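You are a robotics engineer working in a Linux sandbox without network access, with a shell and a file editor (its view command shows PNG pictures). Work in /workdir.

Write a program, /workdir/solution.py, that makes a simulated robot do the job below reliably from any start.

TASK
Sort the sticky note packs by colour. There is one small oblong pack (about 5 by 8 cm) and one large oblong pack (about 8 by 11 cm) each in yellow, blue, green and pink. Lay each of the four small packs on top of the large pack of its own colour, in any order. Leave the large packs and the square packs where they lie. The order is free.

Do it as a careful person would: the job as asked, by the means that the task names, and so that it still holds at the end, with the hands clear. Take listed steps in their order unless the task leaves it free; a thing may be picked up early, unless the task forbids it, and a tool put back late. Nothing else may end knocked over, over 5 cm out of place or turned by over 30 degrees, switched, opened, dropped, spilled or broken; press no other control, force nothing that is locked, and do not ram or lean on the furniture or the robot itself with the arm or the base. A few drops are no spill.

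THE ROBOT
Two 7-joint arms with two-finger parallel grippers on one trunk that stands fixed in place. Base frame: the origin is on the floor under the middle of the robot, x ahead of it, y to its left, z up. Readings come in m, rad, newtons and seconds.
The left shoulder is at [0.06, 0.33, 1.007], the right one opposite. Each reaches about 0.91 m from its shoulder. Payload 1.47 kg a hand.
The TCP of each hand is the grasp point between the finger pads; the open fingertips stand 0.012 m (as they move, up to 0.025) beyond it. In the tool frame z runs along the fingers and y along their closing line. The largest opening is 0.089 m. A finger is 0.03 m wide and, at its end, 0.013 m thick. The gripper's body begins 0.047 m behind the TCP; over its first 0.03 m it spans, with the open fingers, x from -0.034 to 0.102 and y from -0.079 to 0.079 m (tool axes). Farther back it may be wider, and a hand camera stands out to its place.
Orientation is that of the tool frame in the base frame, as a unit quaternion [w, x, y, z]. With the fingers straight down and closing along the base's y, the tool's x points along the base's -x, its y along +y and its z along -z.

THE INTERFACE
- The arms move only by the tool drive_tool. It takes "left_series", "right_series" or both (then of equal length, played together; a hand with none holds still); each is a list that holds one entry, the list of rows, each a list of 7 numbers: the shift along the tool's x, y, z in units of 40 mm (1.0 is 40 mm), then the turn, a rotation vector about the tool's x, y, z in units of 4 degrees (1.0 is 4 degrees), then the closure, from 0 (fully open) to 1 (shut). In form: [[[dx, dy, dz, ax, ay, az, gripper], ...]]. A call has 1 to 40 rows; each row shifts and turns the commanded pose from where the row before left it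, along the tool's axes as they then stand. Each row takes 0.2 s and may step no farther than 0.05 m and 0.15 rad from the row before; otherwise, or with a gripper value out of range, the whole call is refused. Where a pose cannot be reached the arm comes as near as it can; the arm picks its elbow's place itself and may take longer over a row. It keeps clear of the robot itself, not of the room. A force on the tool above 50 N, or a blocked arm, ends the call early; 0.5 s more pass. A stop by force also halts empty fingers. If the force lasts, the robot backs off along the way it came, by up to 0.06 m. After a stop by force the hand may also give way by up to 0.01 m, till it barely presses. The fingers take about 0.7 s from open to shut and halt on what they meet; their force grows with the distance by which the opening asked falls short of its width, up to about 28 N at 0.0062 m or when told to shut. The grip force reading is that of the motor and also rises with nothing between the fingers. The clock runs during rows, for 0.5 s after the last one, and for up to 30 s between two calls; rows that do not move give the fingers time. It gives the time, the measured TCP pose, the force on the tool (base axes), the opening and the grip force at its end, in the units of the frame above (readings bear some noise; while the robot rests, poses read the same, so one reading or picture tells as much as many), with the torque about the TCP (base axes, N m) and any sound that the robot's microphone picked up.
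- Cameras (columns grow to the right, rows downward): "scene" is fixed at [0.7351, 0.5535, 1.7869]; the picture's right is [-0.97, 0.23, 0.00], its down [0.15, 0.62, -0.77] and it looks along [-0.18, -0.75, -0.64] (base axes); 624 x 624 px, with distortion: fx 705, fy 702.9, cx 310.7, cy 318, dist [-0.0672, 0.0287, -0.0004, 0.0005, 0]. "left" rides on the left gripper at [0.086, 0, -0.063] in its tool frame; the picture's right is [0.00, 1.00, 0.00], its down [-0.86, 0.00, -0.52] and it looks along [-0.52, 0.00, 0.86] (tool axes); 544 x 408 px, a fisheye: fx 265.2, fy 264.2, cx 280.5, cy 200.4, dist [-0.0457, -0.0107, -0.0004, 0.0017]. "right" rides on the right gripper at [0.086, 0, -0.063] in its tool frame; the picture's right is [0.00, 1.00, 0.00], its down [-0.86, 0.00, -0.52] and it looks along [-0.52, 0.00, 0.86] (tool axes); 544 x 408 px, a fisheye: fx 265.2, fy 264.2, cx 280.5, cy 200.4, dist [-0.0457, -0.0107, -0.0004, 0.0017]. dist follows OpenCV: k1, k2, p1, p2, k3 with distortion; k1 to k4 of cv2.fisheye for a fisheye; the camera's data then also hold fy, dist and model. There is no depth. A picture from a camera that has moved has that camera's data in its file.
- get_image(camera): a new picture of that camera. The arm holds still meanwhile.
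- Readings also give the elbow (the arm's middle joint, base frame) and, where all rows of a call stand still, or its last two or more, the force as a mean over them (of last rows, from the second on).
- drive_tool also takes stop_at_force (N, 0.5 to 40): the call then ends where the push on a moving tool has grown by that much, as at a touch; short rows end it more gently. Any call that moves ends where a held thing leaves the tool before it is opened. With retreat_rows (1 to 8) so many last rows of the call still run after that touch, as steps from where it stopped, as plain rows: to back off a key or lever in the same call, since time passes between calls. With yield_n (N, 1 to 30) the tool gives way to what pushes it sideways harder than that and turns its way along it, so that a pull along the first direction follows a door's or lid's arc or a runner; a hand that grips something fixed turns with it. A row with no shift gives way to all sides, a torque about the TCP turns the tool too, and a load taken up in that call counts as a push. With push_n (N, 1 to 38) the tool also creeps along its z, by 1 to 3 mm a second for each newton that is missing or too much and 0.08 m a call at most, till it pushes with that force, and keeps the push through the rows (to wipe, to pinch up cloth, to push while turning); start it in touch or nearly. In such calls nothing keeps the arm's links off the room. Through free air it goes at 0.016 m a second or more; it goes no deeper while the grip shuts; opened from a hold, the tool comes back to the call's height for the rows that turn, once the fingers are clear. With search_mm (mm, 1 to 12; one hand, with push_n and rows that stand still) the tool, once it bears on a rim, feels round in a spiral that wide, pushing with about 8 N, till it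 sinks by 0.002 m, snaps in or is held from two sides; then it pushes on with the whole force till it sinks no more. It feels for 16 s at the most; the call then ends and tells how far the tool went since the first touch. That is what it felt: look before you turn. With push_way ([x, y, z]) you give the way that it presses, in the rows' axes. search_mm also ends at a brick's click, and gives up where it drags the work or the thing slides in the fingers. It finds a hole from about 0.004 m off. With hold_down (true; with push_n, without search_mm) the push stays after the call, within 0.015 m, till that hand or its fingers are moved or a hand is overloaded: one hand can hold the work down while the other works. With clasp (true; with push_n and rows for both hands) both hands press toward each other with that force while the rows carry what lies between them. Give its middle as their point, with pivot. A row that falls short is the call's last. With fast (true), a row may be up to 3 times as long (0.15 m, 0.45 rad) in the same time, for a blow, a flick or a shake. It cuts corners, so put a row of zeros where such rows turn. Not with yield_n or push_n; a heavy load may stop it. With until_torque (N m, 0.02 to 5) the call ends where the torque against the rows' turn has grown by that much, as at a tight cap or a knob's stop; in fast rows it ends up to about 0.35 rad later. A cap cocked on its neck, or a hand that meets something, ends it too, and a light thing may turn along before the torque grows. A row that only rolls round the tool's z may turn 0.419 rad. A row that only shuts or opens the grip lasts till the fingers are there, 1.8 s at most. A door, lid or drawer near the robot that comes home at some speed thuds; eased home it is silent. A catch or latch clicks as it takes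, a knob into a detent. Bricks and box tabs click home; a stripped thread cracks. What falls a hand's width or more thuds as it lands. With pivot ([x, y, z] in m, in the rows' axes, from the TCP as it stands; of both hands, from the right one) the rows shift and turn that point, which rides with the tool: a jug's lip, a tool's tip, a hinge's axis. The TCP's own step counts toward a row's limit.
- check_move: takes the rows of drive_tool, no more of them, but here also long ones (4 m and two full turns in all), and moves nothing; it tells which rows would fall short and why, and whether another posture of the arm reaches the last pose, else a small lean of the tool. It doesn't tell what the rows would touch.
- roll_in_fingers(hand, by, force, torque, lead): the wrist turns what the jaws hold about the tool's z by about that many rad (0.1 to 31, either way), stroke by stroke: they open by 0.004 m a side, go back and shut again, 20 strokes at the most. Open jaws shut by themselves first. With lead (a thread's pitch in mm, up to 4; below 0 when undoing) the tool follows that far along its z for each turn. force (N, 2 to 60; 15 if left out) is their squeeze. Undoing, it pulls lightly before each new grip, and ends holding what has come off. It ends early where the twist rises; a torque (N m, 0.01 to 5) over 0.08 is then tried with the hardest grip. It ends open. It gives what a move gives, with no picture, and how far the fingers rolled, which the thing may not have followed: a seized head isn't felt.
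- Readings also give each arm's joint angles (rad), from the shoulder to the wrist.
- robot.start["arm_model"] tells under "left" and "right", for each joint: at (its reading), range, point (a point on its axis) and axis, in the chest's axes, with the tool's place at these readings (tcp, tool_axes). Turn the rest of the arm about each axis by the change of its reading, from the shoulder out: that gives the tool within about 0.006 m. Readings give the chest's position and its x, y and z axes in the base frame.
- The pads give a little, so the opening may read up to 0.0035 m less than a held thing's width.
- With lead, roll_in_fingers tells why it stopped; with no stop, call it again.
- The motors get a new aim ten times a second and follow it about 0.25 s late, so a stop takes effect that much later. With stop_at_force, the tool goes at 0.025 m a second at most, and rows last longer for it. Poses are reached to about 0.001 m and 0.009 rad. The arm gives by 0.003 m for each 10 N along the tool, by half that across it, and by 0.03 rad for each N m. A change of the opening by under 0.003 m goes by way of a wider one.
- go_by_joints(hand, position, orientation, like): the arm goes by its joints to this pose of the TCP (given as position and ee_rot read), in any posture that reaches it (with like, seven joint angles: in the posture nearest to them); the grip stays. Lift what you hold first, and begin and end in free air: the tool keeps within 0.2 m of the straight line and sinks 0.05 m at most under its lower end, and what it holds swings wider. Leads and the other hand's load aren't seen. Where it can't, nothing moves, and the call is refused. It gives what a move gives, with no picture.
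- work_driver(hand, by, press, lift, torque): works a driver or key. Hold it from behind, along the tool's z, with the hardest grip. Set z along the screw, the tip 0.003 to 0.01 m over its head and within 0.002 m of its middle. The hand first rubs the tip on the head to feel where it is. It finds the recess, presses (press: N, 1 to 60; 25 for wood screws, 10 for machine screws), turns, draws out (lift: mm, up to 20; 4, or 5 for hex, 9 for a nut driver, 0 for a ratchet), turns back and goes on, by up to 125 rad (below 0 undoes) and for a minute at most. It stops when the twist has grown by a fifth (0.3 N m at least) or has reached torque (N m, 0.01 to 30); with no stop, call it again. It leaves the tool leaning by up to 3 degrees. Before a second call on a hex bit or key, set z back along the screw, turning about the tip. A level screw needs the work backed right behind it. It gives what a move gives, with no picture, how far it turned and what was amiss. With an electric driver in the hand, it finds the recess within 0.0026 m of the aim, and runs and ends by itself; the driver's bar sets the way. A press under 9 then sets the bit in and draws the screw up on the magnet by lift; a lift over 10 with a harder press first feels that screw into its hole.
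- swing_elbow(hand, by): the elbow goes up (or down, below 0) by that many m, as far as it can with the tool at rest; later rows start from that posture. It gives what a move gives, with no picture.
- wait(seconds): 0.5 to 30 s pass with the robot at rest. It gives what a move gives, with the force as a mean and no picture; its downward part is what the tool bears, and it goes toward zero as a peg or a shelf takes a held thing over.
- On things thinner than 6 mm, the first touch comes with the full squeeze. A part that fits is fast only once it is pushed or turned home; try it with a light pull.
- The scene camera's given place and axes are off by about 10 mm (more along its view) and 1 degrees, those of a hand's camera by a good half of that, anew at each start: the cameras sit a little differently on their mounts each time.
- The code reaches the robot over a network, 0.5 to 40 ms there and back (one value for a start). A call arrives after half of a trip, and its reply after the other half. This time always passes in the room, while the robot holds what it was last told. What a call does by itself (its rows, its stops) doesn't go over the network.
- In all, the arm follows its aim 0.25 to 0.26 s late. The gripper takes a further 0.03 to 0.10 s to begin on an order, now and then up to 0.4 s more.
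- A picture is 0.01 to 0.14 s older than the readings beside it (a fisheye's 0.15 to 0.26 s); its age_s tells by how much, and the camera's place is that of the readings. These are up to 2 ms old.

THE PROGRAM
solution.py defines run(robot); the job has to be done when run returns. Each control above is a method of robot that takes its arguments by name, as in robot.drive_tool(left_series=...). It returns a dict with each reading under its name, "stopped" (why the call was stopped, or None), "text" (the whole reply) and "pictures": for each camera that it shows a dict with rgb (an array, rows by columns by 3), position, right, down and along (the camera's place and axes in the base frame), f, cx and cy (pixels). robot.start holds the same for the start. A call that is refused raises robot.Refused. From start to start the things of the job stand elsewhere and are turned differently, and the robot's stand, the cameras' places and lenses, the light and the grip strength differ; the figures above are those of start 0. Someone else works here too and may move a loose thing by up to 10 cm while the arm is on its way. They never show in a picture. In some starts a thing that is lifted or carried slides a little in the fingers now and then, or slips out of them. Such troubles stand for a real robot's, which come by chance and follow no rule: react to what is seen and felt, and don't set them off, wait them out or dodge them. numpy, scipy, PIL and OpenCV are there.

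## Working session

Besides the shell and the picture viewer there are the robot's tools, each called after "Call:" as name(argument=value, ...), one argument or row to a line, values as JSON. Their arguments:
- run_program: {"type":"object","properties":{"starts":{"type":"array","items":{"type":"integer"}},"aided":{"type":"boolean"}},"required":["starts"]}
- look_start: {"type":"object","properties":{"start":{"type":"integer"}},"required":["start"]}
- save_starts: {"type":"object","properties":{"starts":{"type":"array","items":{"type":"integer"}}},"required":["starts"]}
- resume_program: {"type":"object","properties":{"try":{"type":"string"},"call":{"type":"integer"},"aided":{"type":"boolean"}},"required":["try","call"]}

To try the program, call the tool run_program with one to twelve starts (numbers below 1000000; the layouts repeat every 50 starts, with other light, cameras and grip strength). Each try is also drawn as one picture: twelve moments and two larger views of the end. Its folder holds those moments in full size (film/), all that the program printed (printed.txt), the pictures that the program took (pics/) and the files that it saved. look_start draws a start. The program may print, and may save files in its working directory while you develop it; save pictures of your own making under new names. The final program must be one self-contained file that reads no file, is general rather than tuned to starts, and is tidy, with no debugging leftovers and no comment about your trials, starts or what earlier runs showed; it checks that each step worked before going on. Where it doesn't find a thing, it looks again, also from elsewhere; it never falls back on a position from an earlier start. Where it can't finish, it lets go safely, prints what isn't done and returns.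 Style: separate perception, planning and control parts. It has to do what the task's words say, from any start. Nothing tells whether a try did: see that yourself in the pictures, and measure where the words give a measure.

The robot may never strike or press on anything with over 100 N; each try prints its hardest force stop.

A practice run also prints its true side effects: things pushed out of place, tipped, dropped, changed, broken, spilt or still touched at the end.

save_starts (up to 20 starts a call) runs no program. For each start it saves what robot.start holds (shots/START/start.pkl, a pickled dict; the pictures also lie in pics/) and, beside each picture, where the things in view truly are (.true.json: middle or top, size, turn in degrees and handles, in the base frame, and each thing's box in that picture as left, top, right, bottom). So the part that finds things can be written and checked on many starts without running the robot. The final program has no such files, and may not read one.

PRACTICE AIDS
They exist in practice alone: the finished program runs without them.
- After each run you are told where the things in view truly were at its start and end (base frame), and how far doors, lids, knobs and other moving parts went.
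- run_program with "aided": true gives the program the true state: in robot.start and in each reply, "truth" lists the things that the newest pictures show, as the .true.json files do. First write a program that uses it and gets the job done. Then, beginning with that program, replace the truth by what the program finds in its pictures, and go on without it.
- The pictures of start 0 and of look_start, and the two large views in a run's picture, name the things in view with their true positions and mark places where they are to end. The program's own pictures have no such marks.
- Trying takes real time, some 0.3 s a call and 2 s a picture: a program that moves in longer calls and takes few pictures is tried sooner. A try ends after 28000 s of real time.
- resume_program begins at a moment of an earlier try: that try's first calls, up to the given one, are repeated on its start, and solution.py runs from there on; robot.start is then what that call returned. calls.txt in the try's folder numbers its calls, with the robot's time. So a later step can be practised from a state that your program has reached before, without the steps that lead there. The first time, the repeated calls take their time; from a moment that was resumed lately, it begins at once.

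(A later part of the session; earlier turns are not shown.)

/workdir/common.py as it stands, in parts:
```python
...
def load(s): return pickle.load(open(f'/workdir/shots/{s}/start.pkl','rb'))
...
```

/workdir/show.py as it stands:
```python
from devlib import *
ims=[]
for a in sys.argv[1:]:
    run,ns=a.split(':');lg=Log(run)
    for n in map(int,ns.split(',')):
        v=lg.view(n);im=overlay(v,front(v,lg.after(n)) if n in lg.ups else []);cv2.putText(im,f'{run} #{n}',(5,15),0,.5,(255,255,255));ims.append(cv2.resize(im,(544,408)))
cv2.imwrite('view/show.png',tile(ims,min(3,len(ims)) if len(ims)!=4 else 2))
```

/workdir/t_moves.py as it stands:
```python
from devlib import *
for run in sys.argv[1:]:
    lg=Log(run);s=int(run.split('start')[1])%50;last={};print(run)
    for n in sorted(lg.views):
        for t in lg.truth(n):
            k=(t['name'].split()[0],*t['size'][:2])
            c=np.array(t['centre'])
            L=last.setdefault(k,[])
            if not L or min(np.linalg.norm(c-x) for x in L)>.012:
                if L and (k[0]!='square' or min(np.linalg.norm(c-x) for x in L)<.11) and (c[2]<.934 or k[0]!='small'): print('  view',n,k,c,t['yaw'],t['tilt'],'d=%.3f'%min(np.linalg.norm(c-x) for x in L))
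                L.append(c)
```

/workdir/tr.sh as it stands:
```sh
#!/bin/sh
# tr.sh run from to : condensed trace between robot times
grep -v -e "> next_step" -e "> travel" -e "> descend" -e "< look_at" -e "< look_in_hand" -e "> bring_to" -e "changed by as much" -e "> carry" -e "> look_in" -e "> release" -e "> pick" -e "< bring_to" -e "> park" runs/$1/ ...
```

Call:
run_program(
  starts=[100,113,65,116,169,121,122,173,74,179],
  aided=true,
)

```text
start 100: the program ran to its end; ended at 243 s after 180 calls; force stops 0; side effects: none; picture: runs/020_start100/film.png
truly, at the start (base frame, m): small sticky note pack middle [0.56, -0.139, 0.925], turned -24.0 degrees; large sticky note pack middle [0.693, -0.561, 0.925], turned -129.0 degrees; small sticky note pack middle [0.789, -0.483, 0.933], turned -63.0 degrees; large sticky note pack middle [0.609, -0.648, 0.925], turned -130.0 degrees; small sticky note pack middle [0.856, -0.407, 0.925], turned -49.0 degrees; large sticky note pack middle [0.512, -0.741, 0.925], turned -138.0 degrees; small sticky note pack middle [0.548, -0.003, 0.925], turned 139.0 degrees; large sticky note pack middle [0.425, -0.822, 0.925], turned -139.0 degrees; square sticky note pack middle [0.531, -0.577, 0.925], turned -126.0 degrees; square sticky note pack middle [0.399, -0.612, 0.925], turned -139.0 degrees; bottle cap middle [0.448, -0.535, 0.826], turned -134.0 degrees; bottle cap middle [0.493, -0.49, 0.826], turned -136.0 degrees; bottle cap middle [0.499, -0.558, 0.826], turned -135.0 degrees; bottle cap middle [0.453, -0.603, 0.826], turned -131.0 degrees; bottle cap middle [0.537, -0.445, 0.826], turned -132.0 degrees; square sticky note pack middle [0.356, -0.754, 0.925], turned -138.0 degrees
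truly, at the end (base frame, m): small sticky note pack middle [0.696, -0.563, 0.935], turned -39.0 degrees; large sticky note pack middle [0.694, -0.561, 0.925], turned -129.0 degrees; small sticky note pack middle [0.61, -0.647, 0.935], turned -40.0 degrees; large sticky note pack middle [0.609, -0.648, 0.925], turned -131.0 degrees; small sticky note pack middle [0.511, -0.74, 0.935], turned -50.0 degrees; large sticky note pack middle [0.512, -0.741, 0.925], turned -138.0 degrees; small sticky note pack middle [0.425, -0.823, 0.935], turned 121.0 degrees; large sticky note pack middle [0.425, -0.822, 0.925], turned -139.0 degrees; square sticky note pack middle [0.399, -0.612, 0.925], turned -139.0 degrees; square sticky note pack middle [0.531, -0.577, 0.925], turned -126.0 degrees; bottle cap middle [0.448, -0.535, 0.826], turned -134.0 degrees; square sticky note pack middle [0.356, -0.754, 0.925], turned -138.0 degrees; bottle cap middle [0.493, -0.49, 0.826], turned -136.0 degrees; bottle cap middle [0.499, -0.558, 0.826], turned -135.0 degrees; bottle cap middle [0.453, -0.603, 0.826], turned -131.0 degrees; bottle cap middle [0.537, -0.445, 0.826], turned -132.0 degrees
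Done: each small pack lies on the large pack of its colour.
t=243s cpu=56s calls=180 views=25 h=0.9195

start 113: the program ran to its end; ended at 1439 s after 1821 calls; force stops 0; side effects: none; picture: runs/020_start113/film.png
truly, at the start (base frame, m): small sticky note pack middle [0.464, 0.603, 0.925], turned -23.0 degrees; large sticky note pack middle [0.687, 0.393, 0.925], turned -84.0 degrees; small sticky note pack middle [0.699, 0.516, 0.933], turned -18.0 degrees; large sticky note pack middle [0.688, 0.272, 0.925], turned -86.0 degrees; small sticky note pack middle [0.693, 0.617, 0.925], turned -4.0 degrees; large sticky note pack middle [0.686, 0.138, 0.925], turned -93.0 degrees; small sticky note pack middle [0.265, 0.66, 0.925], turned -69.0 degrees; large sticky note pack middle [0.682, 0.019, 0.925], turned -94.0 degrees; square sticky note pack middle [0.515, 0.149, 0.925], turned -94.0 degrees; square sticky note pack middle [0.585, 0.019, 0.925], turned -93.0 degrees; face mask pouch middle [0.536, -0.188, 1.003], turned -94.0 degrees; bottle cap middle [0.495, 0.047, 0.826], turned -90.0 degrees; bottle cap middle [0.495, -0.016, 0.826], turned -86.0 degrees; face mask pouch middle [0.587, -0.171, 0.998], turned -92.0 degrees; bottle cap middle [0.495, 0.111, 0.826], turned -85.0 degrees; bottle cap middle [0.495, 0.174, 0.826], turned -94.0 degrees
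truly, at the end (base frame, m): small sticky note pack middle [0.691, 0.395, 0.935], turned 6.0 degrees; large sticky note pack middle [0.687, 0.393, 0.925], turned -84.0 degrees; small sticky note pack middle [0.687, 0.275, 0.935], turned -56.0 degrees; large sticky note pack middle [0.688, 0.272, 0.925], turned -86.0 degrees; small sticky note pack middle [0.684, 0.14, 0.935], turned -3.0 degrees; large sticky note pack middle [0.686, 0.137, 0.925], turned -93.0 degrees; small sticky note pack middle [0.256, 0.752, 0.925], turned -83.0 degrees; large sticky note pack middle [0.682, 0.019, 0.925], turned -94.0 degrees; arm sleeve pack middle [0.536, -0.482, 1.035], turned -93.0 degrees; arm sleeve pack middle [0.56, -0.426, 1.016], turned -92.0 degrees; arm sleeve pack middle [0.583, -0.436, 0.998], turned -96.0 degrees; arm sleeve pack middle [0.616, -0.621, 1.045], turned -85.0 degrees; arm sleeve pack middle [0.616, -0.601, 1.024], turned -91.0 degrees; face mask pouch middle [0.542, -0.296, 1.001], turned -98.0 degrees; arm sleeve pack middle [0.612, -0.592, 1.002], turned -88.0 degrees; face mask pouch middle [0.638, -0.393, 0.985], turned -90.0 degrees
ink: no clear way to carry the pack
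pink: no clear way to carry the pack
pink: no clear way to carry the pack
pink: no clear way to carry the pack
pink: no clear way to carry the pack
pink: no clear way to carry the pack
pink: no clear way to carry the pack
pink: no clear way to carry the pack
pink: no clear way to carry the pack
pink: no clear way to carry the pack
pink: the pack slipped out of the fingers
pink: no clear way to carry the pack
pink: no clear way to carry the pack
pink: no clear way to carry the pack
pink: no clear way to carry the pack
pink: no clear way to carry the pack
pink: no clear way to carry the pack
pink: no clear way to carry the pack
pink: no clear way to carry the pack
pink: no clear way to carry the pack
pink: no clear way to carry the pack
pink: no clear way to carry the pack
pink: no clear way to carry the pack
pink: no clear way to carry the pack
pink: no clear way to carry the pack
pink: no clear way to carry the pack
pink: the pack slipped out of the fingers
pink: no clear way to carry the pack
pink: no clear way to carry the pack
pink: the pack slipped out of the fingers
pink: no clear way to carry the pack
pink: no clear way to carry the pack
pink: no clear way to carry the pack
pink: no clear way to carry the pack
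pink: no clear way to carry the pack
pink: no clear way to carry the pack
pink: no clear way to carry the pack
pink: no clear way to carry the pack
pink: no clear way to carry the pack
pink: no clear way to carry the pack
pink: no clear way to carry the pack
pink: no clear way to carry the pack
pink: the pack slipped out of the fingers
pink: no clear way to carry the pack
pink: no clear way to carry the pack
pink: no clear way to carry the pack
pink: no clear way to carry the pack
pink: no clear way to carry the pack
pink: no clear way to carry the pack
pink: no clear way to carry the pack
pink: no clear way to carry the pack
pink: no clear way to carry the pack
pink: no clear way to carry the pack
pink: no clear way to carry the pack
pink: no clear way to carry the pack
pink: no clear way to carry the pack
pink: no clear way to carry the pack
pink: no clear way to carry the pack
pink: no clear way to carry the pack
pink: the pack slipped out of the fingers
pink: no clear way to carry the pack
pink: no clear way to carry the pack
pink: no clear way to carry the pack
pink: no clear way to carry the pack
Not done: no small pack was seen on its large pack for pink.
t=1439s cpu=139s calls=1821 views=105 h=0.9207

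start 65: the program ran to its end; ended at 273 s after 215 calls; force stops 0; side effects: none; picture: runs/020_start65/film.png
truly, at the start (base frame, m): small sticky note pack middle [0.481, 0.584, 0.925], turned -145.0 degrees; large sticky note pack middle [0.687, 0.393, 0.925], turned -84.0 degrees; small sticky note pack middle [0.699, 0.516, 0.933], turned -18.0 degrees; large sticky note pack middle [0.688, 0.272, 0.925], turned -86.0 degrees; small sticky note pack middle [0.692, 0.676, 0.926], turned 134.0 degrees; large sticky note pack middle [0.686, 0.138, 0.925], turned -93.0 degrees; small sticky note pack middle [0.292, 0.695, 0.925], turned -85.0 degrees; large sticky note pack middle [0.682, 0.019, 0.925], turned -94.0 degrees; square sticky note pack middle [0.515, 0.149, 0.925], turned -94.0 degrees; square sticky note pack middle [0.585, 0.019, 0.925], turned -93.0 degrees; face mask pouch middle [0.536, -0.188, 1.003], turned -94.0 degrees; bottle cap middle [0.495, 0.047, 0.826], turned -90.0 degrees; bottle cap middle [0.495, 0.111, 0.826], turned -85.0 degrees; bottle cap middle [0.495, -0.016, 0.826], turned -86.0 degrees; face mask pouch middle [0.587, -0.171, 0.998], turned -92.0 degrees; square sticky note pack middle [0.388, 0.709, 0.925], turned -73.0 degrees
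truly, at the end (base frame, m): small sticky note pack middle [0.685, 0.393, 0.935], turned -174.0 degrees; large sticky note pack middle [0.687, 0.393, 0.925], turned -84.0 degrees; small sticky note pack middle [0.688, 0.275, 0.935], turned 4.0 degrees; large sticky note pack middle [0.688, 0.272, 0.925], turned -86.0 degrees; small sticky note pack middle [0.689, 0.14, 0.935], turned 171.0 degrees; large sticky note pack middle [0.686, 0.137, 0.925], turned -93.0 degrees; small sticky note pack middle [0.684, 0.019, 0.935], turned 166.0 degrees; large sticky note pack middle [0.682, 0.019, 0.925], turned -94.0 degrees; arm sleeve pack middle [0.536, -0.482, 1.035], turned -93.0 degrees; arm sleeve pack middle [0.56, -0.426, 1.016], turned -92.0 degrees; arm sleeve pack middle [0.583, -0.436, 0.998], turned -96.0 degrees; arm sleeve pack middle [0.616, -0.621, 1.045], turned -85.0 degrees; arm sleeve pack middle [0.616, -0.601, 1.024], turned -91.0 degrees; face mask pouch middle [0.542, -0.296, 1.001], turned -98.0 degrees; arm sleeve pack middle [0.612, -0.592, 1.002], turned -88.0 degrees; face mask pouch middle [0.638, -0.393, 0.985], turned -90.0 degrees
pink: the pack slipped out of the fingers
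Done: each small pack lies on the large pack of its colour.
t=273s cpu=57s calls=215 views=28 h=0.9212

start 116: the program ran to its end; ended at 265 s after 202 calls; force stops 0; side effects: none; picture: runs/020_start116/film.png
truly, at the start (base frame, m): small sticky note pack middle [0.381, 0.57, 0.925], turned 96.0 degrees; large sticky note pack middle [0.668, 0.409, 0.925], turned 13.0 degrees; small sticky note pack middle [0.699, 0.516, 0.933], turned -18.0 degrees; large sticky note pack middle [0.688, 0.272, 0.925], turned -86.0 degrees; small sticky note pack middle [0.693, 0.617, 0.925], turned -4.0 degrees; large sticky note pack middle [0.686, 0.138, 0.925], turned -93.0 degrees; small sticky note pack middle [0.26, 0.677, 0.925], turned -81.0 degrees; large sticky note pack middle [0.682, 0.019, 0.925], turned -94.0 degrees; face mask pouch middle [0.536, -0.188, 1.003], turned -94.0 degrees; square sticky note pack middle [0.515, 0.149, 0.925], turned -94.0 degrees; square sticky note pack middle [0.585, 0.019, 0.925], turned -93.0 degrees; face mask pouch middle [0.587, -0.171, 0.998], turned -92.0 degrees; square sticky note pack middle [0.388, 0.709, 0.925], turned -73.0 degrees; face mask pouch middle [0.626, -0.178, 0.996], turned -93.0 degrees; square sticky note pack middle [0.641, 0.55, 0.925], turned -105.0 degrees; square sticky note pack middle [0.583, 0.267, 0.925], turned -81.0 degrees
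truly, at the end (base frame, m): small sticky note pack middle [0.672, 0.411, 0.935], turned 33.0 degrees; large sticky note pack middle [0.668, 0.409, 0.925], turned 13.0 degrees; small sticky note pack middle [0.689, 0.275, 0.935], turned 5.0 degrees; large sticky note pack middle [0.688, 0.272, 0.925], turned -86.0 degrees; small sticky note pack middle [0.685, 0.139, 0.935], turned -7.0 degrees; large sticky note pack middle [0.686, 0.138, 0.925], turned -93.0 degrees; small sticky note pack middle [0.681, 0.018, 0.935], turned 166.0 degrees; large sticky note pack middle [0.682, 0.019, 0.925], turned -94.0 degrees; arm sleeve pack middle [0.536, -0.482, 1.035], turned -93.0 degrees; arm sleeve pack middle [0.56, -0.426, 1.016], turned -92.0 degrees; arm sleeve pack middle [0.583, -0.436, 0.998], turned -96.0 degrees; arm sleeve pack middle [0.616, -0.621, 1.045], turned -85.0 degrees; arm sleeve pack middle [0.616, -0.601, 1.024], turned -91.0 degrees; face mask pouch middle [0.542, -0.296, 1.001], turned -98.0 degrees; arm sleeve pack middle [0.612, -0.592, 1.002], turned -88.0 degrees; face mask pouch middle [0.638, -0.393, 0.985], turned -90.0 degrees
yellow: the pack slipped out of the fingers
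Done: each small pack lies on the large pack of its colour.
t=265s cpu=50s calls=202 views=27 h=0.9210

start 169: the program ran to its end; ended at 579 s after 508 calls; force stops 0; side effects: none; picture: runs/020_start169/film.png
truly, at the start (base frame, m): small sticky note pack middle [0.399, 0.593, 0.925], turned -153.0 degrees; large sticky note pack middle [0.669, 0.395, 0.925], turned -177.0 degrees; small sticky note pack middle [0.699, 0.516, 0.933], turned -18.0 degrees; large sticky note pack middle [0.688, 0.272, 0.925], turned -86.0 degrees; small sticky note pack middle [0.693, 0.617, 0.925], turned -4.0 degrees; large sticky note pack middle [0.686, 0.138, 0.925], turned -93.0 degrees; small sticky note pack middle [0.264, 0.654, 0.925], turned -76.0 degrees; large sticky note pack middle [0.682, 0.019, 0.925], turned -94.0 degrees; square sticky note pack middle [0.388, 0.709, 0.925], turned -73.0 degrees; square sticky note pack middle [0.369, 0.832, 0.925], turned -111.0 degrees; square sticky note pack middle [0.515, 0.149, 0.925], turned -94.0 degrees; face mask pouch middle [0.536, -0.188, 1.003], turned -94.0 degrees; square sticky note pack middle [0.585, 0.019, 0.925], turned -93.0 degrees; face mask pouch middle [0.587, -0.171, 0.998], turned -92.0 degrees; bottle cap middle [0.495, 0.047, 0.826], turned -90.0 degrees; bottle cap middle [0.495, -0.016, 0.826], turned -86.0 degrees
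truly, at the end (base frame, m): small sticky note pack middle [0.668, 0.395, 0.935], turned 162.0 degrees; large sticky note pack middle [0.669, 0.395, 0.925], turned -177.0 degrees; small sticky note pack middle [0.692, 0.277, 0.935], turned 14.0 degrees; large sticky note pack middle [0.688, 0.272, 0.925], turned -86.0 degrees; small sticky note pack middle [0.684, 0.139, 0.935], turned -4.0 degrees; large sticky note pack middle [0.687, 0.137, 0.925], turned -93.0 degrees; small sticky note pack middle [0.683, 0.019, 0.935], turned 166.0 degrees; large sticky note pack middle [0.682, 0.019, 0.925], turned -94.0 degrees; arm sleeve pack middle [0.536, -0.482, 1.035], turned -93.0 degrees; arm sleeve pack middle [0.56, -0.426, 1.016], turned -92.0 degrees; arm sleeve pack middle [0.583, -0.436, 0.998], turned -96.0 degrees; arm sleeve pack middle [0.616, -0.621, 1.045], turned -85.0 degrees; arm sleeve pack middle [0.616, -0.601, 1.024], turned -91.0 degrees; face mask pouch middle [0.542, -0.296, 1.001], turned -98.0 degrees; arm sleeve pack middle [0.612, -0.592, 1.002], turned -88.0 degrees; face mask pouch middle [0.638, -0.393, 0.985], turned -90.0 degrees
pink: the pack slipped out of the fingers
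pink: the pack slipped out of the fingers
pink: a finger landed on something
pink: a finger landed on something
pink: a finger landed on something
pink: a finger landed on something
pink: a finger landed on something
pink: a finger landed on something
pink: a finger landed on something
pink: a finger landed on something
pink: a finger landed on something
pink: a finger landed on something
pink: a finger landed on something
pink: a finger landed on something
pink: a finger landed on something
pink: a finger landed on something
pink: a finger landed on something
pink: a finger landed on something
pink: a finger landed on something
pink: a finger landed on something
pink: a finger landed on something
pink: a finger landed on something
pink: a finger landed on something
pink: a finger landed on something
blue: the pack slipped out of the fingers
blue: the pack slipped out of the fingers
yellow: the fingers did not close on the pack
yellow: the pack slipped out of the fingers
Done: each small pack lies on the large pack of its colour.
t=579s cpu=101s calls=508 views=64 h=0.9204

start 121: the program ran to its end; ended at 293 s after 233 calls; force stops 0; side effects: none; picture: runs/020_start121/film.png
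truly, at the start (base frame, m): small sticky note pack middle [0.366, 0.595, 0.925], turned 85.0 degrees; large sticky note pack middle [0.637, 0.394, 0.925], turned -84.0 degrees; small sticky note pack middle [0.649, 0.516, 0.933], turned -18.0 degrees; large sticky note pack middle [0.638, 0.272, 0.925], turned -85.0 degrees; small sticky note pack middle [0.631, 0.662, 0.925], turned 143.0 degrees; large sticky note pack middle [0.636, 0.138, 0.925], turned -93.0 degrees; small sticky note pack middle [0.216, 0.713, 0.925], turned -118.0 degrees; large sticky note pack middle [0.632, 0.019, 0.925], turned -94.0 degrees; square sticky note pack middle [0.465, 0.149, 0.925], turned -94.0 degrees; square sticky note pack middle [0.535, 0.019, 0.925], turned -93.0 degrees; face mask pouch middle [0.486, -0.188, 1.003], turned -94.0 degrees; face mask pouch middle [0.537, -0.171, 0.998], turned -92.0 degrees; square sticky note pack middle [0.337, 0.709, 0.925], turned -73.0 degrees; face mask pouch middle [0.576, -0.178, 0.996], turned -93.0 degrees; square sticky note pack middle [0.591, 0.55, 0.925], turned -105.0 degrees; square sticky note pack middle [0.533, 0.267, 0.925], turned -81.0 degrees
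truly, at the end (base frame, m): small sticky note pack middle [0.639, 0.393, 0.935], turned 6.0 degrees; large sticky note pack middle [0.637, 0.393, 0.925], turned -84.0 degrees; small sticky note pack middle [0.639, 0.275, 0.935], turned 5.0 degrees; large sticky note pack middle [0.638, 0.272, 0.925], turned -85.0 degrees; small sticky note pack middle [0.639, 0.139, 0.935], turned 177.0 degrees; large sticky note pack middle [0.636, 0.138, 0.925], turned -93.0 degrees; small sticky note pack middle [0.635, 0.018, 0.935], turned 138.0 degrees; large sticky note pack middle [0.632, 0.019, 0.925], turned -94.0 degrees; arm sleeve pack middle [0.486, -0.482, 1.035], turned -93.0 degrees; arm sleeve pack middle [0.51, -0.426, 1.016], turned -92.0 degrees; arm sleeve pack middle [0.533, -0.436, 0.998], turned -96.0 degrees; arm sleeve pack middle [0.567, -0.621, 1.045], turned -85.0 degrees; arm sleeve pack middle [0.566, -0.601, 1.024], turned -91.0 degrees; arm sleeve pack middle [0.562, -0.592, 1.002], turned -88.0 degrees; face mask pouch middle [0.493, -0.296, 1.001], turned -98.0 degrees; face mask pouch middle [0.588, -0.393, 0.985], turned -90.0 degrees
pink: the fingers did not close on the pack
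Done: each small pack lies on the large pack of its colour.
t=293s cpu=56s calls=233 views=30 h=0.9205

start 122: the program ran to its end; ended at 260 s after 210 calls; force stops 0; side effects: none; picture: runs/020_start122/film.png
truly, at the start (base frame, m): small sticky note pack middle [0.285, 0.602, 0.925], turned 19.0 degrees; large sticky note pack middle [0.637, 0.393, 0.925], turned -84.0 degrees; small sticky note pack middle [0.649, 0.516, 0.933], turned -18.0 degrees; large sticky note pack middle [0.638, 0.272, 0.925], turned -86.0 degrees; small sticky note pack middle [0.643, 0.617, 0.925], turned -4.0 degrees; large sticky note pack middle [0.622, 0.145, 0.925], turned -18.0 degrees; small sticky note pack middle [0.175, 0.682, 0.925], turned 106.0 degrees; large sticky note pack middle [0.632, 0.019, 0.925], turned -94.0 degrees; face mask pouch middle [0.486, -0.188, 1.003], turned -94.0 degrees; square sticky note pack middle [0.535, 0.019, 0.925], turned -93.0 degrees; face mask pouch middle [0.537, -0.171, 0.998], turned -92.0 degrees; square sticky note pack middle [0.465, 0.149, 0.925], turned -94.0 degrees; face mask pouch middle [0.576, -0.178, 0.996], turned -93.0 degrees; bottle cap middle [0.445, -0.016, 0.826], turned -86.0 degrees; bottle cap middle [0.445, 0.047, 0.826], turned -90.0 degrees; bottle cap middle [0.445, 0.111, 0.826], turned -85.0 degrees
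truly, at the end (base frame, m): small sticky note pack middle [0.641, 0.394, 0.935], turned 6.0 degrees; large sticky note pack middle [0.637, 0.393, 0.925], turned -84.0 degrees; small sticky note pack middle [0.638, 0.276, 0.935], turned -55.0 degrees; large sticky note pack middle [0.638, 0.272, 0.925], turned -86.0 degrees; small sticky note pack middle [0.619, 0.144, 0.935], turned 1.0 degrees; large sticky note pack middle [0.622, 0.145, 0.925], turned -18.0 degrees; small sticky note pack middle [0.632, 0.014, 0.935], turned -14.0 degrees; large sticky note pack middle [0.632, 0.019, 0.925], turned -94.0 degrees; arm sleeve pack middle [0.486, -0.482, 1.035], turned -93.0 degrees; arm sleeve pack middle [0.51, -0.426, 1.016], turned -92.0 degrees; arm sleeve pack middle [0.533, -0.436, 0.998], turned -96.0 degrees; arm sleeve pack middle [0.566, -0.621, 1.045], turned -85.0 degrees; arm sleeve pack middle [0.566, -0.601, 1.024], turned -91.0 degrees; arm sleeve pack middle [0.562, -0.592, 1.002], turned -88.0 degrees; face mask pouch middle [0.492, -0.296, 1.001], turned -98.0 degrees; face mask pouch middle [0.588, -0.393, 0.985], turned -90.0 degrees
yellow: the pack slipped out of the fingers
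Done: each small pack lies on the large pack of its colour.
t=260s cpu=52s calls=210 views=29 h=0.9214

start 173: the program ran to its end; ended at 267 s after 209 calls; force stops 0; side effects: none; picture: runs/020_start173/film.png
truly, at the start (base frame, m): small sticky note pack middle [0.361, 0.593, 0.925], turned -113.0 degrees; large sticky note pack middle [0.737, 0.393, 0.925], turned -84.0 degrees; small sticky note pack middle [0.749, 0.516, 0.933], turned -18.0 degrees; large sticky note pack middle [0.738, 0.272, 0.925], turned -86.0 degrees; small sticky note pack middle [0.743, 0.617, 0.925], turned -4.0 degrees; large sticky note pack middle [0.736, 0.138, 0.925], turned -93.0 degrees; small sticky note pack middle [0.225, 0.696, 0.925], turned -90.0 degrees; large sticky note pack middle [0.732, 0.019, 0.925], turned -94.0 degrees; face mask pouch middle [0.586, -0.188, 1.003], turned -94.0 degrees; square sticky note pack middle [0.565, 0.149, 0.925], turned -94.0 degrees; square sticky note pack middle [0.635, 0.019, 0.925], turned -93.0 degrees; face mask pouch middle [0.637, -0.171, 0.998], turned -92.0 degrees; face mask pouch middle [0.676, -0.178, 0.996], turned -93.0 degrees; face mask pouch middle [0.592, -0.296, 1.001], turned -98.0 degrees; square sticky note pack middle [0.438, 0.709, 0.925], turned -73.0 degrees; square sticky note pack middle [0.633, 0.267, 0.925], turned -81.0 degrees
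truly, at the end (base frame, m): small sticky note pack middle [0.734, 0.392, 0.935], turned -174.0 degrees; large sticky note pack middle [0.737, 0.393, 0.925], turned -84.0 degrees; small sticky note pack middle [0.737, 0.277, 0.935], turned -55.0 degrees; large sticky note pack middle [0.738, 0.272, 0.925], turned -86.0 degrees; small sticky note pack middle [0.735, 0.141, 0.935], turned -4.0 degrees; large sticky note pack middle [0.736, 0.138, 0.925], turned -93.0 degrees; small sticky note pack middle [0.736, 0.019, 0.935], turned 167.0 degrees; large sticky note pack middle [0.732, 0.019, 0.925], turned -94.0 degrees; arm sleeve pack middle [0.586, -0.482, 1.035], turned -93.0 degrees; arm sleeve pack middle [0.61, -0.426, 1.016], turned -92.0 degrees; arm sleeve pack middle [0.633, -0.436, 0.998], turned -96.0 degrees; face mask pouch middle [0.592, -0.296, 1.001], turned -98.0 degrees; arm sleeve pack middle [0.666, -0.621, 1.045], turned -85.0 degrees; arm sleeve pack middle [0.666, -0.601, 1.024], turned -91.0 degrees; arm sleeve pack middle [0.662, -0.592, 1.002], turned -88.0 degrees; square sticky note pack middle [0.438, 0.709, 0.925], turned -73.0 degrees
pink: the fingers did not close on the pack
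pink: the pack slipped out of the fingers
yellow: the pack slipped out of the fingers
Done: each small pack lies on the large pack of its colour.
t=267s cpu=58s calls=209 views=32 h=0.9212

start 74: the program ran to its end; ended at 278 s after 220 calls; force stops 0; side effects: none; picture: runs/020_start74/film.png
truly, at the start (base frame, m): small sticky note pack middle [0.28, 0.58, 0.925], turned 155.0 degrees; large sticky note pack middle [0.637, 0.393, 0.925], turned -84.0 degrees; small sticky note pack middle [0.649, 0.516, 0.933], turned -18.0 degrees; large sticky note pack middle [0.638, 0.272, 0.925], turned -86.0 degrees; small sticky note pack middle [0.643, 0.617, 0.925], turned -4.0 degrees; large sticky note pack middle [0.636, 0.138, 0.925], turned -93.0 degrees; small sticky note pack middle [0.155, 0.712, 0.925], turned 170.0 degrees; large sticky note pack middle [0.632, 0.019, 0.925], turned -94.0 degrees; square sticky note pack middle [0.465, 0.149, 0.925], turned -94.0 degrees; face mask pouch middle [0.486, -0.188, 1.003], turned -94.0 degrees; square sticky note pack middle [0.535, 0.019, 0.925], turned -93.0 degrees; face mask pouch middle [0.537, -0.171, 0.998], turned -92.0 degrees; bottle cap middle [0.445, 0.047, 0.826], turned -90.0 degrees; bottle cap middle [0.445, -0.016, 0.826], turned -86.0 degrees; face mask pouch middle [0.576, -0.178, 0.996], turned -93.0 degrees; bottle cap middle [0.445, 0.111, 0.826], turned -85.0 degrees
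truly, at the end (base frame, m): small sticky note pack middle [0.635, 0.393, 0.935], turned -174.0 degrees; large sticky note pack middle [0.637, 0.393, 0.925], turned -84.0 degrees; small sticky note pack middle [0.639, 0.275, 0.935], turned 5.0 degrees; large sticky note pack middle [0.639, 0.272, 0.925], turned -86.0 degrees; small sticky note pack middle [0.634, 0.139, 0.935], turned -3.0 degrees; large sticky note pack middle [0.636, 0.138, 0.925], turned -93.0 degrees; small sticky note pack middle [0.633, 0.019, 0.935], turned 166.0 degrees; large sticky note pack middle [0.632, 0.019, 0.925], turned -94.0 degrees; arm sleeve pack middle [0.486, -0.482, 1.035], turned -93.0 degrees; arm sleeve pack middle [0.51, -0.426, 1.016], turned -92.0 degrees; arm sleeve pack middle [0.533, -0.436, 0.998], turned -96.0 degrees; arm sleeve pack middle [0.566, -0.621, 1.045], turned -85.0 degrees; arm sleeve pack middle [0.566, -0.601, 1.024], turned -91.0 degrees; arm sleeve pack middle [0.562, -0.592, 1.002], turned -88.0 degrees; face mask pouch middle [0.492, -0.296, 1.001], turned -98.0 degrees; face mask pouch middle [0.588, -0.393, 0.985], turned -90.0 degrees
green: the fingers did not close on the pack
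Done: each small pack lies on the large pack of its colour.
t=278s cpu=52s calls=220 views=28 h=0.9213

start 179: the program ran to its end; ended at 242 s after 176 calls; force stops 0; side effects: none; picture: runs/020_start179/film.png
truly, at the start (base frame, m): small sticky note pack middle [0.519, -0.179, 0.925], turned 17.0 degrees; large sticky note pack middle [0.693, -0.632, 0.925], turned -129.0 degrees; small sticky note pack middle [0.789, -0.554, 0.933], turned -63.0 degrees; large sticky note pack middle [0.609, -0.718, 0.925], turned -130.0 degrees; small sticky note pack middle [0.856, -0.478, 0.925], turned -49.0 degrees; large sticky note pack middle [0.512, -0.812, 0.925], turned -138.0 degrees; small sticky note pack middle [0.641, -0.032, 0.925], turned -73.0 degrees; large sticky note pack middle [0.425, -0.893, 0.925], turned -139.0 degrees; square sticky note pack middle [0.399, -0.683, 0.925], turned -139.0 degrees; square sticky note pack middle [0.531, -0.648, 0.925], turned -126.0 degrees; bottle cap middle [0.448, -0.606, 0.826], turned -134.0 degrees; bottle cap middle [0.403, -0.651, 0.826], turned -139.0 degrees; bottle cap middle [0.493, -0.561, 0.826], turned -136.0 degrees; bottle cap middle [0.358, -0.696, 0.826], turned -130.0 degrees; square sticky note pack middle [0.356, -0.825, 0.925], turned -138.0 degrees; bottle cap middle [0.537, -0.516, 0.826], turned -132.0 degrees
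truly, at the end (base frame, m): small sticky note pack middle [0.696, -0.634, 0.935], turned -39.0 degrees; large sticky note pack middle [0.693, -0.632, 0.925], turned -129.0 degrees; small sticky note pack middle [0.613, -0.718, 0.935], turned -40.0 degrees; large sticky note pack middle [0.609, -0.718, 0.925], turned -130.0 degrees; small sticky note pack middle [0.512, -0.81, 0.935], turned -51.0 degrees; large sticky note pack middle [0.512, -0.812, 0.925], turned -138.0 degrees; small sticky note pack middle [0.425, -0.895, 0.935], turned 121.0 degrees; large sticky note pack middle [0.425, -0.893, 0.925], turned -139.0 degrees; square sticky note pack middle [0.399, -0.683, 0.925], turned -139.0 degrees; square sticky note pack middle [0.531, -0.648, 0.925], turned -126.0 degrees; bottle cap middle [0.493, -0.561, 0.826], turned -136.0 degrees; bottle cap middle [0.448, -0.606, 0.826], turned -134.0 degrees; bottle cap middle [0.537, -0.516, 0.826], turned -132.0 degrees; bottle cap middle [0.403, -0.651, 0.826], turned -139.0 degrees
Done: each small pack lies on the large pack of its colour.
t=242s cpu=54s calls=176 views=25 h=0.9188
```

```bash
cd /workdir && W=230 ./tr.sh 020_start113 20 150 | head -50; tail -2 runs/020_start113/trace.txt
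```

```text
  44.8 c34   < calibrate [view#3 view#4 view#5] cpu11
  44.8 c34   > look_at([0.685 0.135], 0.3600)
  56.5 c38   > look_at([0.63  0.521], 0.3600)
  62.2 c43   > look_at([0.259 0.645], 0.3600)
  67.9 c48   update view#3 n=6 lay:2/1/0 sqb:1/1/1 lab:4/1/0 sqg:2/1/0 lag:2/1/0 lap:3/1/0
  67.9 c48   update view#4 n=7 sqg:2/1/-0 sqb:1/1/0 lap:3/1/-0 lab:5/1/1 lag:2/1/0 sqp:3/1/0
  67.9 c48   update view#5 n=7 sqp:3/1/-0 sqb:1/1/0 sqg:3/1/0 lap:3/1/-0 lay:2/1/0 lab:5/1/1 lag:2/1/0
  67.9 c48   update view#6 n=7 sqb:1/1/0 sqp:3/1/0 sqg:2/1/0 lap:3/1/0 lay:2/1/0 lab:5/1/1 lag:2/1/-0
  67.9 c48   update view#7 n=10 sqb:1/1/0 lay:1/1/0 lab:5/1/1 sqy:293/1/-24 smb:2/-1/-1 smg:3/1/0
  67.9 c48   update view#8 n=14 smy:4/1/-0 sqg:2/1/0 smp:2/1/1 sqp:128/1/-38
  67.9 c48  < survey None cpu37
  67.9 c48  > sort(pink)
  67.9 c48   < next_step Transfer(left L40 p[ 0.  0. -9.] op0.078 c0.3 [0.266 0.662 0.9216|112 0 -40] spot=None)
  94.3 c56   update view#9 n=14 sqp:4/1/0 sqg:3/1/0 smp:2/1/1
  94.3 c56   < next_step Transfer(left L40 p[ 0.  0. -9.] op0.078 c0.3 [0.267 0.661 0.9216|112 0 -40] spot=None)
  98.2 c59    < descend 0.0082
  99.8 c60   < pick RAISED a finger landed on something
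  99.8 c60   < next_step Transfer(left L35 p[-8.  0. -9.] op0.078 c0.6 [0.270 0.654 0.9216|112 0 -35] spot=None)
 102.0 c64   update view#10 n=14 sqp:4/1/0 sqg:3/1/-0 smp:3/1/0
 102.0 c64   < next_step Transfer(left L40 p[ 0.  0. -9.] op0.067 c0.9 [0.295 0.712 0.9216|106 0 -40] spot=None)
 104.7 c68   update view#11 n=16 sqp:4/1/0 sqg:3/1/-0 smp:3/1/0 sqy:1/1/-0 sqb:3/1/-0
 104.7 c68   < next_step Transfer(left L40 p[ 0.  0. -9.] op0.067 c0.9 [0.295 0.711 0.9217|106 0 -40] spot=None)
 113.2 c75     ! check: left hand would fall short: row 18 (row 18: the arm would meet the other arm; short by 0.041 m and 0.052 rad; no clear posture reaches the last pose from here; it does with the tool turned by [-0.105, 0.209
 113.2 c76     ! check: left hand would fall short: row 16, 17 (row 16: the arm would meet the other arm; short by 0.04 m and 0.122 rad; no clear posture reaches the last pose from here; it does with the tool turned by [-0.105, 0.
 113.2 c77     ! check: left hand would fall short: row 16, 17, 18 (row 16: the arm would meet the other arm; short by 0.038 m and 0.14 rad; no clear posture reaches the last pose from here; it does with the tool turned by [-0.105
 113.2 c78     ! check: left hand would fall short: row 24 (row 24: the arm would meet the other arm; short by 0.04 m and 0.052 rad; no clear posture reaches the last pose from here; it does with the tool turned by [-0.105, 0.209,
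 113.2 c79     ! check: left hand would fall short: row 16, 17, 18, 19, 20, 21, 22 (row 16: the arm would meet the other arm; short by 0.007 m and 0.07 rad; no clear posture reaches the last pose from here; it does with the tool t
 113.2 c80     ! check: left hand would fall short: row 18 (row 18: the arm would meet the other arm; short by 0.04 m and 0.052 rad; no clear posture reaches the last pose from here; it does with the tool turned by [-0.105, 0.209,
 113.2 c81     ! check: left hand would fall short: row 16, 17 (row 16: the arm would meet the other arm; short by 0.03 m and 0.07 rad; no clear posture reaches the last pose from here; it does with the tool turned by [-0.105, 0.2
 113.2 c82     ! check: left hand would fall short: row 16, 17, 18 (row 16: the arm would meet the other arm; short by 0.023 m and 0.087 rad; no clear posture reaches the last pose from here; it does with the tool turned by [-0.10
 113.2 c82    < carry RAISED no clear way to carry the pack
 113.2 c82   > set_down_nearby(left, pink)
 119.1 c87   < next_step Transfer(left L35 p[-8.  0. -9.] op0.067 c1.2 [0.297 0.705 0.9217|106 0 -35] spot=None)
 121.8 c91   update view#12 n=16 sqp:3/1/0 sqy:0/1/0 smp:3/1/1 sqb:3/1/0 sqg:2/1/-0
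 121.8 c91   < next_step Transfer(left L40 p[ 0.  0. -9.] op0.067 c0.9 [0.295 0.712 0.9217|107 0 -40] spot=None)
 129.6 c98     ! check: left hand would fall short: row 18 (row 18: the arm would meet the other arm; short by 0.042 m and 0.052 rad; no clear posture reaches the last pose from here; it does with the tool turned by [-0.105, 0.209
 129.6 c99     ! check: left hand would fall short: row 16, 17 (row 16: the arm would meet the other arm; short by 0.041 m and 0.122 rad; no clear posture reaches the last pose from here; it does with the tool turned by [-0.105, 0
 129.6 c100    ! check: left hand would fall short: row 16, 17, 18 (row 16: the arm would meet the other arm; short by 0.04 m and 0.14 rad; no clear posture reaches the last pose from here; it does with the tool turned by [-0.105,
 129.6 c101    ! check: left hand would fall short: row 24 (row 24: the arm would meet the other arm; short by 0.04 m and 0.052 rad; no clear posture reaches the last pose from here; it does with the tool turned by [-0.105, 0.209,
 129.6 c102    ! check: left hand would fall short: row 16, 17, 18, 19, 20, 21, 22 (row 16: the arm would meet the other arm; short by 0.007 m and 0.07 rad; no clear posture reaches the last pose from here; it does with the tool t
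 129.6 c103    ! check: left hand would fall short: row 18 (row 18: the arm would meet the other arm; short by 0.04 m and 0.052 rad; no clear posture reaches the last pose from here; it does with the tool turned by [-0.105, 0.209,
 129.6 c104    ! check: left hand would fall short: row 16, 17 (row 16: the arm would meet the other arm; short by 0.03 m and 0.07 rad; no clear posture reaches the last pose from here; it does with the tool turned by [-0.105, 0.2
 129.6 c105    ! check: left hand would fall short: row 16, 17, 18 (row 16: the arm would meet the other arm; short by 0.022 m and 0.07 rad; no clear posture reaches the last pose from here; it does with the tool turned by [-0.105
 129.6 c105   < carry RAISED no clear way to carry the pack
 129.6 c105  > set_down_nearby(left, pink)
 135.4 c110  < next_step Transfer(left L35 p[-8.  0. -9.] op0.067 c1.2 [0.297 0.705 0.9217|107 0 -35] spot=None)
 137.6 c114  update view#13 n=16 sqp:3/1/-0 smp:3/1/1 sqb:3/1/-0 sqy:0/1/-0 sqg:2/1/0
 137.6 c114  < next_step Transfer(left L35 p[-8.  0. -9.] op0.067 c1.2 [0.297 0.705 0.9217|107 0 -35] spot=None)
 145.3 c121    ! check: left hand would fall short: row 17, 18 (row 17: the arm would meet the other arm; short by 0.004 m and 0.0 rad; no clear posture reaches the last pose from here; it does with the tool turned by [-0.105, 0.2
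 145.3 c122    ! check: left hand would fall short: row 16, 17 (row 16: the arm would meet the other arm; short by 0.04 m and 0.105 rad; no clear posture reaches the last pose from here; it does with the tool turned by [-0.105, 0.
1439.3 c1821height 0.9207 left:[-0.0047 -0.0002  0.0095] [ 0.0025 -0.0013 -0.0091] 0.20 right:[0. 0. 0.] [0. 0. 0.] 0.00
1439.3 c1821{'doubt': '0.0000', 'along_axis': '[0.014 1.   ]', 'inward': '[ 1.    -0.014]', 'panel': '0.7382', 'start': '-0.0367', 'length': '0.9522', 'table_start': '0.6477', 'table_depth': '0.4813'}
```

```bash
cd /workdir && W=200 ./tr.sh 020_start169 75 185 | head -70; python3 t_moves.py 020_start169
```

```text
  99.1 c55   update view#9 n=14 sqp:4/0/0 smp:3/0/-0 sqg:4/0/0
  99.1 c55   < next_step Transfer(left L40 p[ 0.  0. -9.] op0.078 c0.4 [0.267 0.655 0.9214|104 0 -40] spot=None)
 103.8 c58    < descend -0.0015
 109.9 c63     ! drive_tool stopped: stopped in row 9 (left hand): the held thing left the tool; the commanded pose is now the 
 109.9 c63    < carry RAISED the pack slipped out of the fingers
 109.9 c63   > look_at([0.4   0.623], height=0.2000, aside=0.0000)
 115.8 c70   update view#10 n=14 sqg:3/0/0 sqp:3/0/0 sqy:4/0/0 smy:3/0/0 smp:2/1/1
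 115.8 c70   < next_step Transfer(left L40 p[ 0.   0.  -5.9] op0.078 c1.9 [0.335 0.638 0.9302|89 -11 -39] spot=None)
 123.2 c77   update view#11 n=14 smp:3/1/1 sqp:4/0/0 sqg:3/0/0
 123.2 c77   < next_step Transfer(left L40 p[ 0.   0.  -6.1] op0.078 c1.8 [0.336 0.638 0.9301|89 -11 -39] spot=None)
 128.2 c80    < descend -0.0016
 134.4 c85     ! drive_tool stopped: stopped in row 12 (left hand): the held thing left the tool; the commanded pose is now the
 134.4 c85    < carry RAISED the pack slipped out of the fingers
 134.4 c85   > look_at([0.525 0.587], height=0.2000, aside=0.0000)
 138.3 c90   update view#12 n=13 smb:2/-1/0 sqg:3/0/0 smg:3/0/0 sqy:3/0/0 lay:1/0/-0 sqp:4/0/0 smp:2/-8/-0 GONE {('small', 'yellow')}
 138.3 c90   < next_step Transfer(left L40 p[ 0.  0. -9.] op0.078 c0.2 [0.461 0.604 0.9214|63 0 -40] spot=None)
 144.8 c97   update view#13 n=13 smb:2/-1/0 smp:3/-8/-2 sqg:3/0/0 sqy:4/0/0 sqp:3/0/0 smg:4/0/0
 144.8 c97   < next_step Transfer(left L40 p[ 0.  0. -9.] op0.078 c0.2 [0.462 0.605 0.9214|61 -0 -40] spot=None)
 149.5 c100   < descend 0.0084
 150.8 c101  < pick RAISED a finger landed on something
 150.8 c101  < next_step Transfer(left L40 p[-8.  0. -9.] op0.078 c0.5 [0.458 0.598 0.9214|61 -0 -40] spot=None)
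 153.0 c105  update view#14 n=13 smb:3/-1/0 smp:3/-8/-1 smg:4/0/0 sqy:3/0/0 sqg:3/0/0 sqp:3/0/0
 153.0 c105  < next_step Transfer(left L40 p[ 0.  0. -9.] op0.078 c0.2 [0.462 0.605 0.9214|62 0 -40] spot=None)
 158.2 c108   < descend 0.0085
 159.5 c109  < pick RAISED a finger landed on something
 159.5 c109  < next_step Transfer(left L40 p[-8.  0. -9.] op0.078 c0.5 [0.458 0.598 0.9214|62 0 -40] spot=None)
 161.7 c113  update view#15 n=13 smb:3/-1/0 smp:2/-8/-1 smg:4/0/0 sqg:3/0/0 sqy:4/0/0 sqp:3/0/0
 161.7 c113  < next_step Transfer(left L40 p[ 0.  0. -9.] op0.078 c0.2 [0.462 0.604 0.9214|62 -0 -40] spot=None)
 166.3 c116   < descend 0.0086
 167.7 c117  < pick RAISED a finger landed on something
 167.7 c117  < next_step Transfer(left L40 p[-8.  0. -9.] op0.078 c0.5 [0.459 0.597 0.9214|62 -0 -40] spot=None)
 169.8 c121  update view#16 n=13 smb:3/-1/0 smp:3/-8/-0 smg:4/0/0 sqg:3/0/0 sqy:3/0/0 sqp:3/0/0
 169.8 c121  < next_step Transfer(left L40 p[-8.  0. -9.] op0.078 c0.5 [0.459 0.598 0.9214|63 -0 -40] spot=None)
 174.5 c124   < descend 0.0084
 175.8 c125  < pick RAISED a finger landed on something
 175.8 c125  < next_step Transfer(left L35 p[-16.   0.  -9.] op0.078 c0.8 [0.455 0.590 0.9214|63 -0 -35] spot=None)
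 177.9 c129  update view#17 n=13 smb:3/-1/1 smp:5/-8/2 sqy:3/0/0 smg:4/0/0 sqg:3/0/0 sqp:3/0/0
 177.9 c129  < next_step Transfer(left L40 p[ 0.  0. -9.] op0.078 c0.2 [0.464 0.604 0.9214|65 -0 -40] spot=None)
 182.8 c132   < descend 0.0082
 184.2 c133  < pick RAISED a finger landed on something
 184.2 c133  < next_step Transfer(left L40 p[-8.  0. -9.] op0.078 c0.5 [0.461 0.596 0.9214|65 -0 -40] spot=None)
020_start169
  view 3 ('small', 0.084, 0.054) [0.693 0.617 0.925] -4.0 0 d=0.295
  view 10 ('small', 0.079, 0.059) [0.331 0.638 0.93 ] -92.0 11 d=0.069
  view 12 ('small', 0.079, 0.059) [0.459 0.605 0.933] -117.0 9 d=0.132
  view 39 ('small', 0.079, 0.055) [0.67  0.485 0.931] -11.0 14 d=0.042
  view 41 ('small', 0.079, 0.055) [0.654 0.468 0.93 ] -13.0 8 d=0.023
  view 47 ('small', 0.084, 0.054) [0.41  0.58  0.925] -152.0 0 d=0.017
  view 47 ('small', 0.079, 0.059) [0.471 0.605 0.932] -121.0 8 d=0.012
  view 49 ('small', 0.084, 0.054) [0.448 0.587 0.933] -164.0 10 d=0.039
  view 49 ('small', 0.079, 0.059) [0.491 0.618 0.925] -125.0 0 d=0.025
```

```bash
cd /workdir && head -24 runs/020_start113/trace.txt | cut -c1-420; python3 - <<'E'
from devlib import *
d=load(113);print({k:d[k] for k in d if k.startswith('right') or k.startswith('left')})
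E
python3 show.py 020_start169:11,12,13
```

```text
   0.0 c0   > survey()
   0.0 c0    > sketch()
   0.0 c0    < sketch None cpu7
   0.0 c0    > park(right)
   0.0 c0     > travel(right, [0.386 -0.482 1.2100|-25 0 -15], 0.0890)
   0.0 c0     < travel RAISED no clear way there
   0.0 c0    < park RAISED no clear way there
   0.0 c0    > calibrate(left)
   0.0 c0     > travel(left, [0.578 0.188 1.1115|47 0 -15], 0.0890)
  17.5 c9     > travel(left, [0.587 0.256 1.0656|-58 0 -30], 0.0890)
  31.4 c21    > travel(left, [0.483 0.230 1.1179|-13 0 -48], 0.0890)
  44.8 c34   < calibrate [view#3 view#4 view#5] cpu11
  44.8 c34   > look_at([0.685 0.135], 0.3600)
  44.8 c34    > travel(left, [0.592 0.164 1.1526|-17 0 -35], 0.0890)
  56.5 c38   < look_at view#6
  56.5 c38   > look_at([0.63  0.521], 0.3600)
  56.5 c38    > travel(left, [0.538 0.490 1.1526|19 0 -35], 0.0890)
  62.2 c43   < look_at view#7
  62.2 c43   > look_at([0.259 0.645], 0.3600)
  62.2 c43    > travel(left, [0.207 0.563 1.1526|58 0 -35], 0.0890)
  67.9 c48   < look_at view#8
  67.9 c48   update view#3 n=6 lay:2/1/0 sqb:1/1/1 lab:4/1/0 sqg:2/1/0 lag:2/1/0 lap:3/1/0
  67.9 c48   update view#4 n=7 sqg:2/1/-0 sqb:1/1/0 lap:3/1/-0 lab:5/1/1 lag:2/1/0 sqp:3/1/0
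  67.9 c48   update view#5 n=7 sqp:3/1/-0 sqb:1/1/0 sqg:3/1/0 lap:3/1/-0 lay:2/1/0 lab:5/1/1 lag:2/1/0
{'left_position': [0.1865, 0.7101, 1.1852], 'left_ee_rot': [0.0, 0.0, 1.0, 0.0], 'left_ft_force': [-0.5, -0.2, 0.1], 'left_torque': [-0.01, -0.01, 0.0], 'left_opening': 0.0886, 'left_gripper_force': 0.0, 'left_joint angles': [-1.33, -0.187, 0.066, 1.609, 0.012, 1.719, 1.88], 'left_elbow': [0.0635, 0.3256, 1.3069], 'right_position': [0.3902, 0.0334, 1.0972], 'right_ee_rot': [0.0, 0.0, 1.0, 0.0], 'right_ft_force': [-0.7, -0.3, -0.2], 'right_torque': [0.01, 0.03, 0.0], 'right_opening': 0.0888, 'right_gripper_force': 0.1, 'right_joint angles': [0.764, 0.051, 0.072, 1.609, -0.003, 1.482, -2.306], 'right_elbow': [0.1073, -0.2814, 1.2959]}
```

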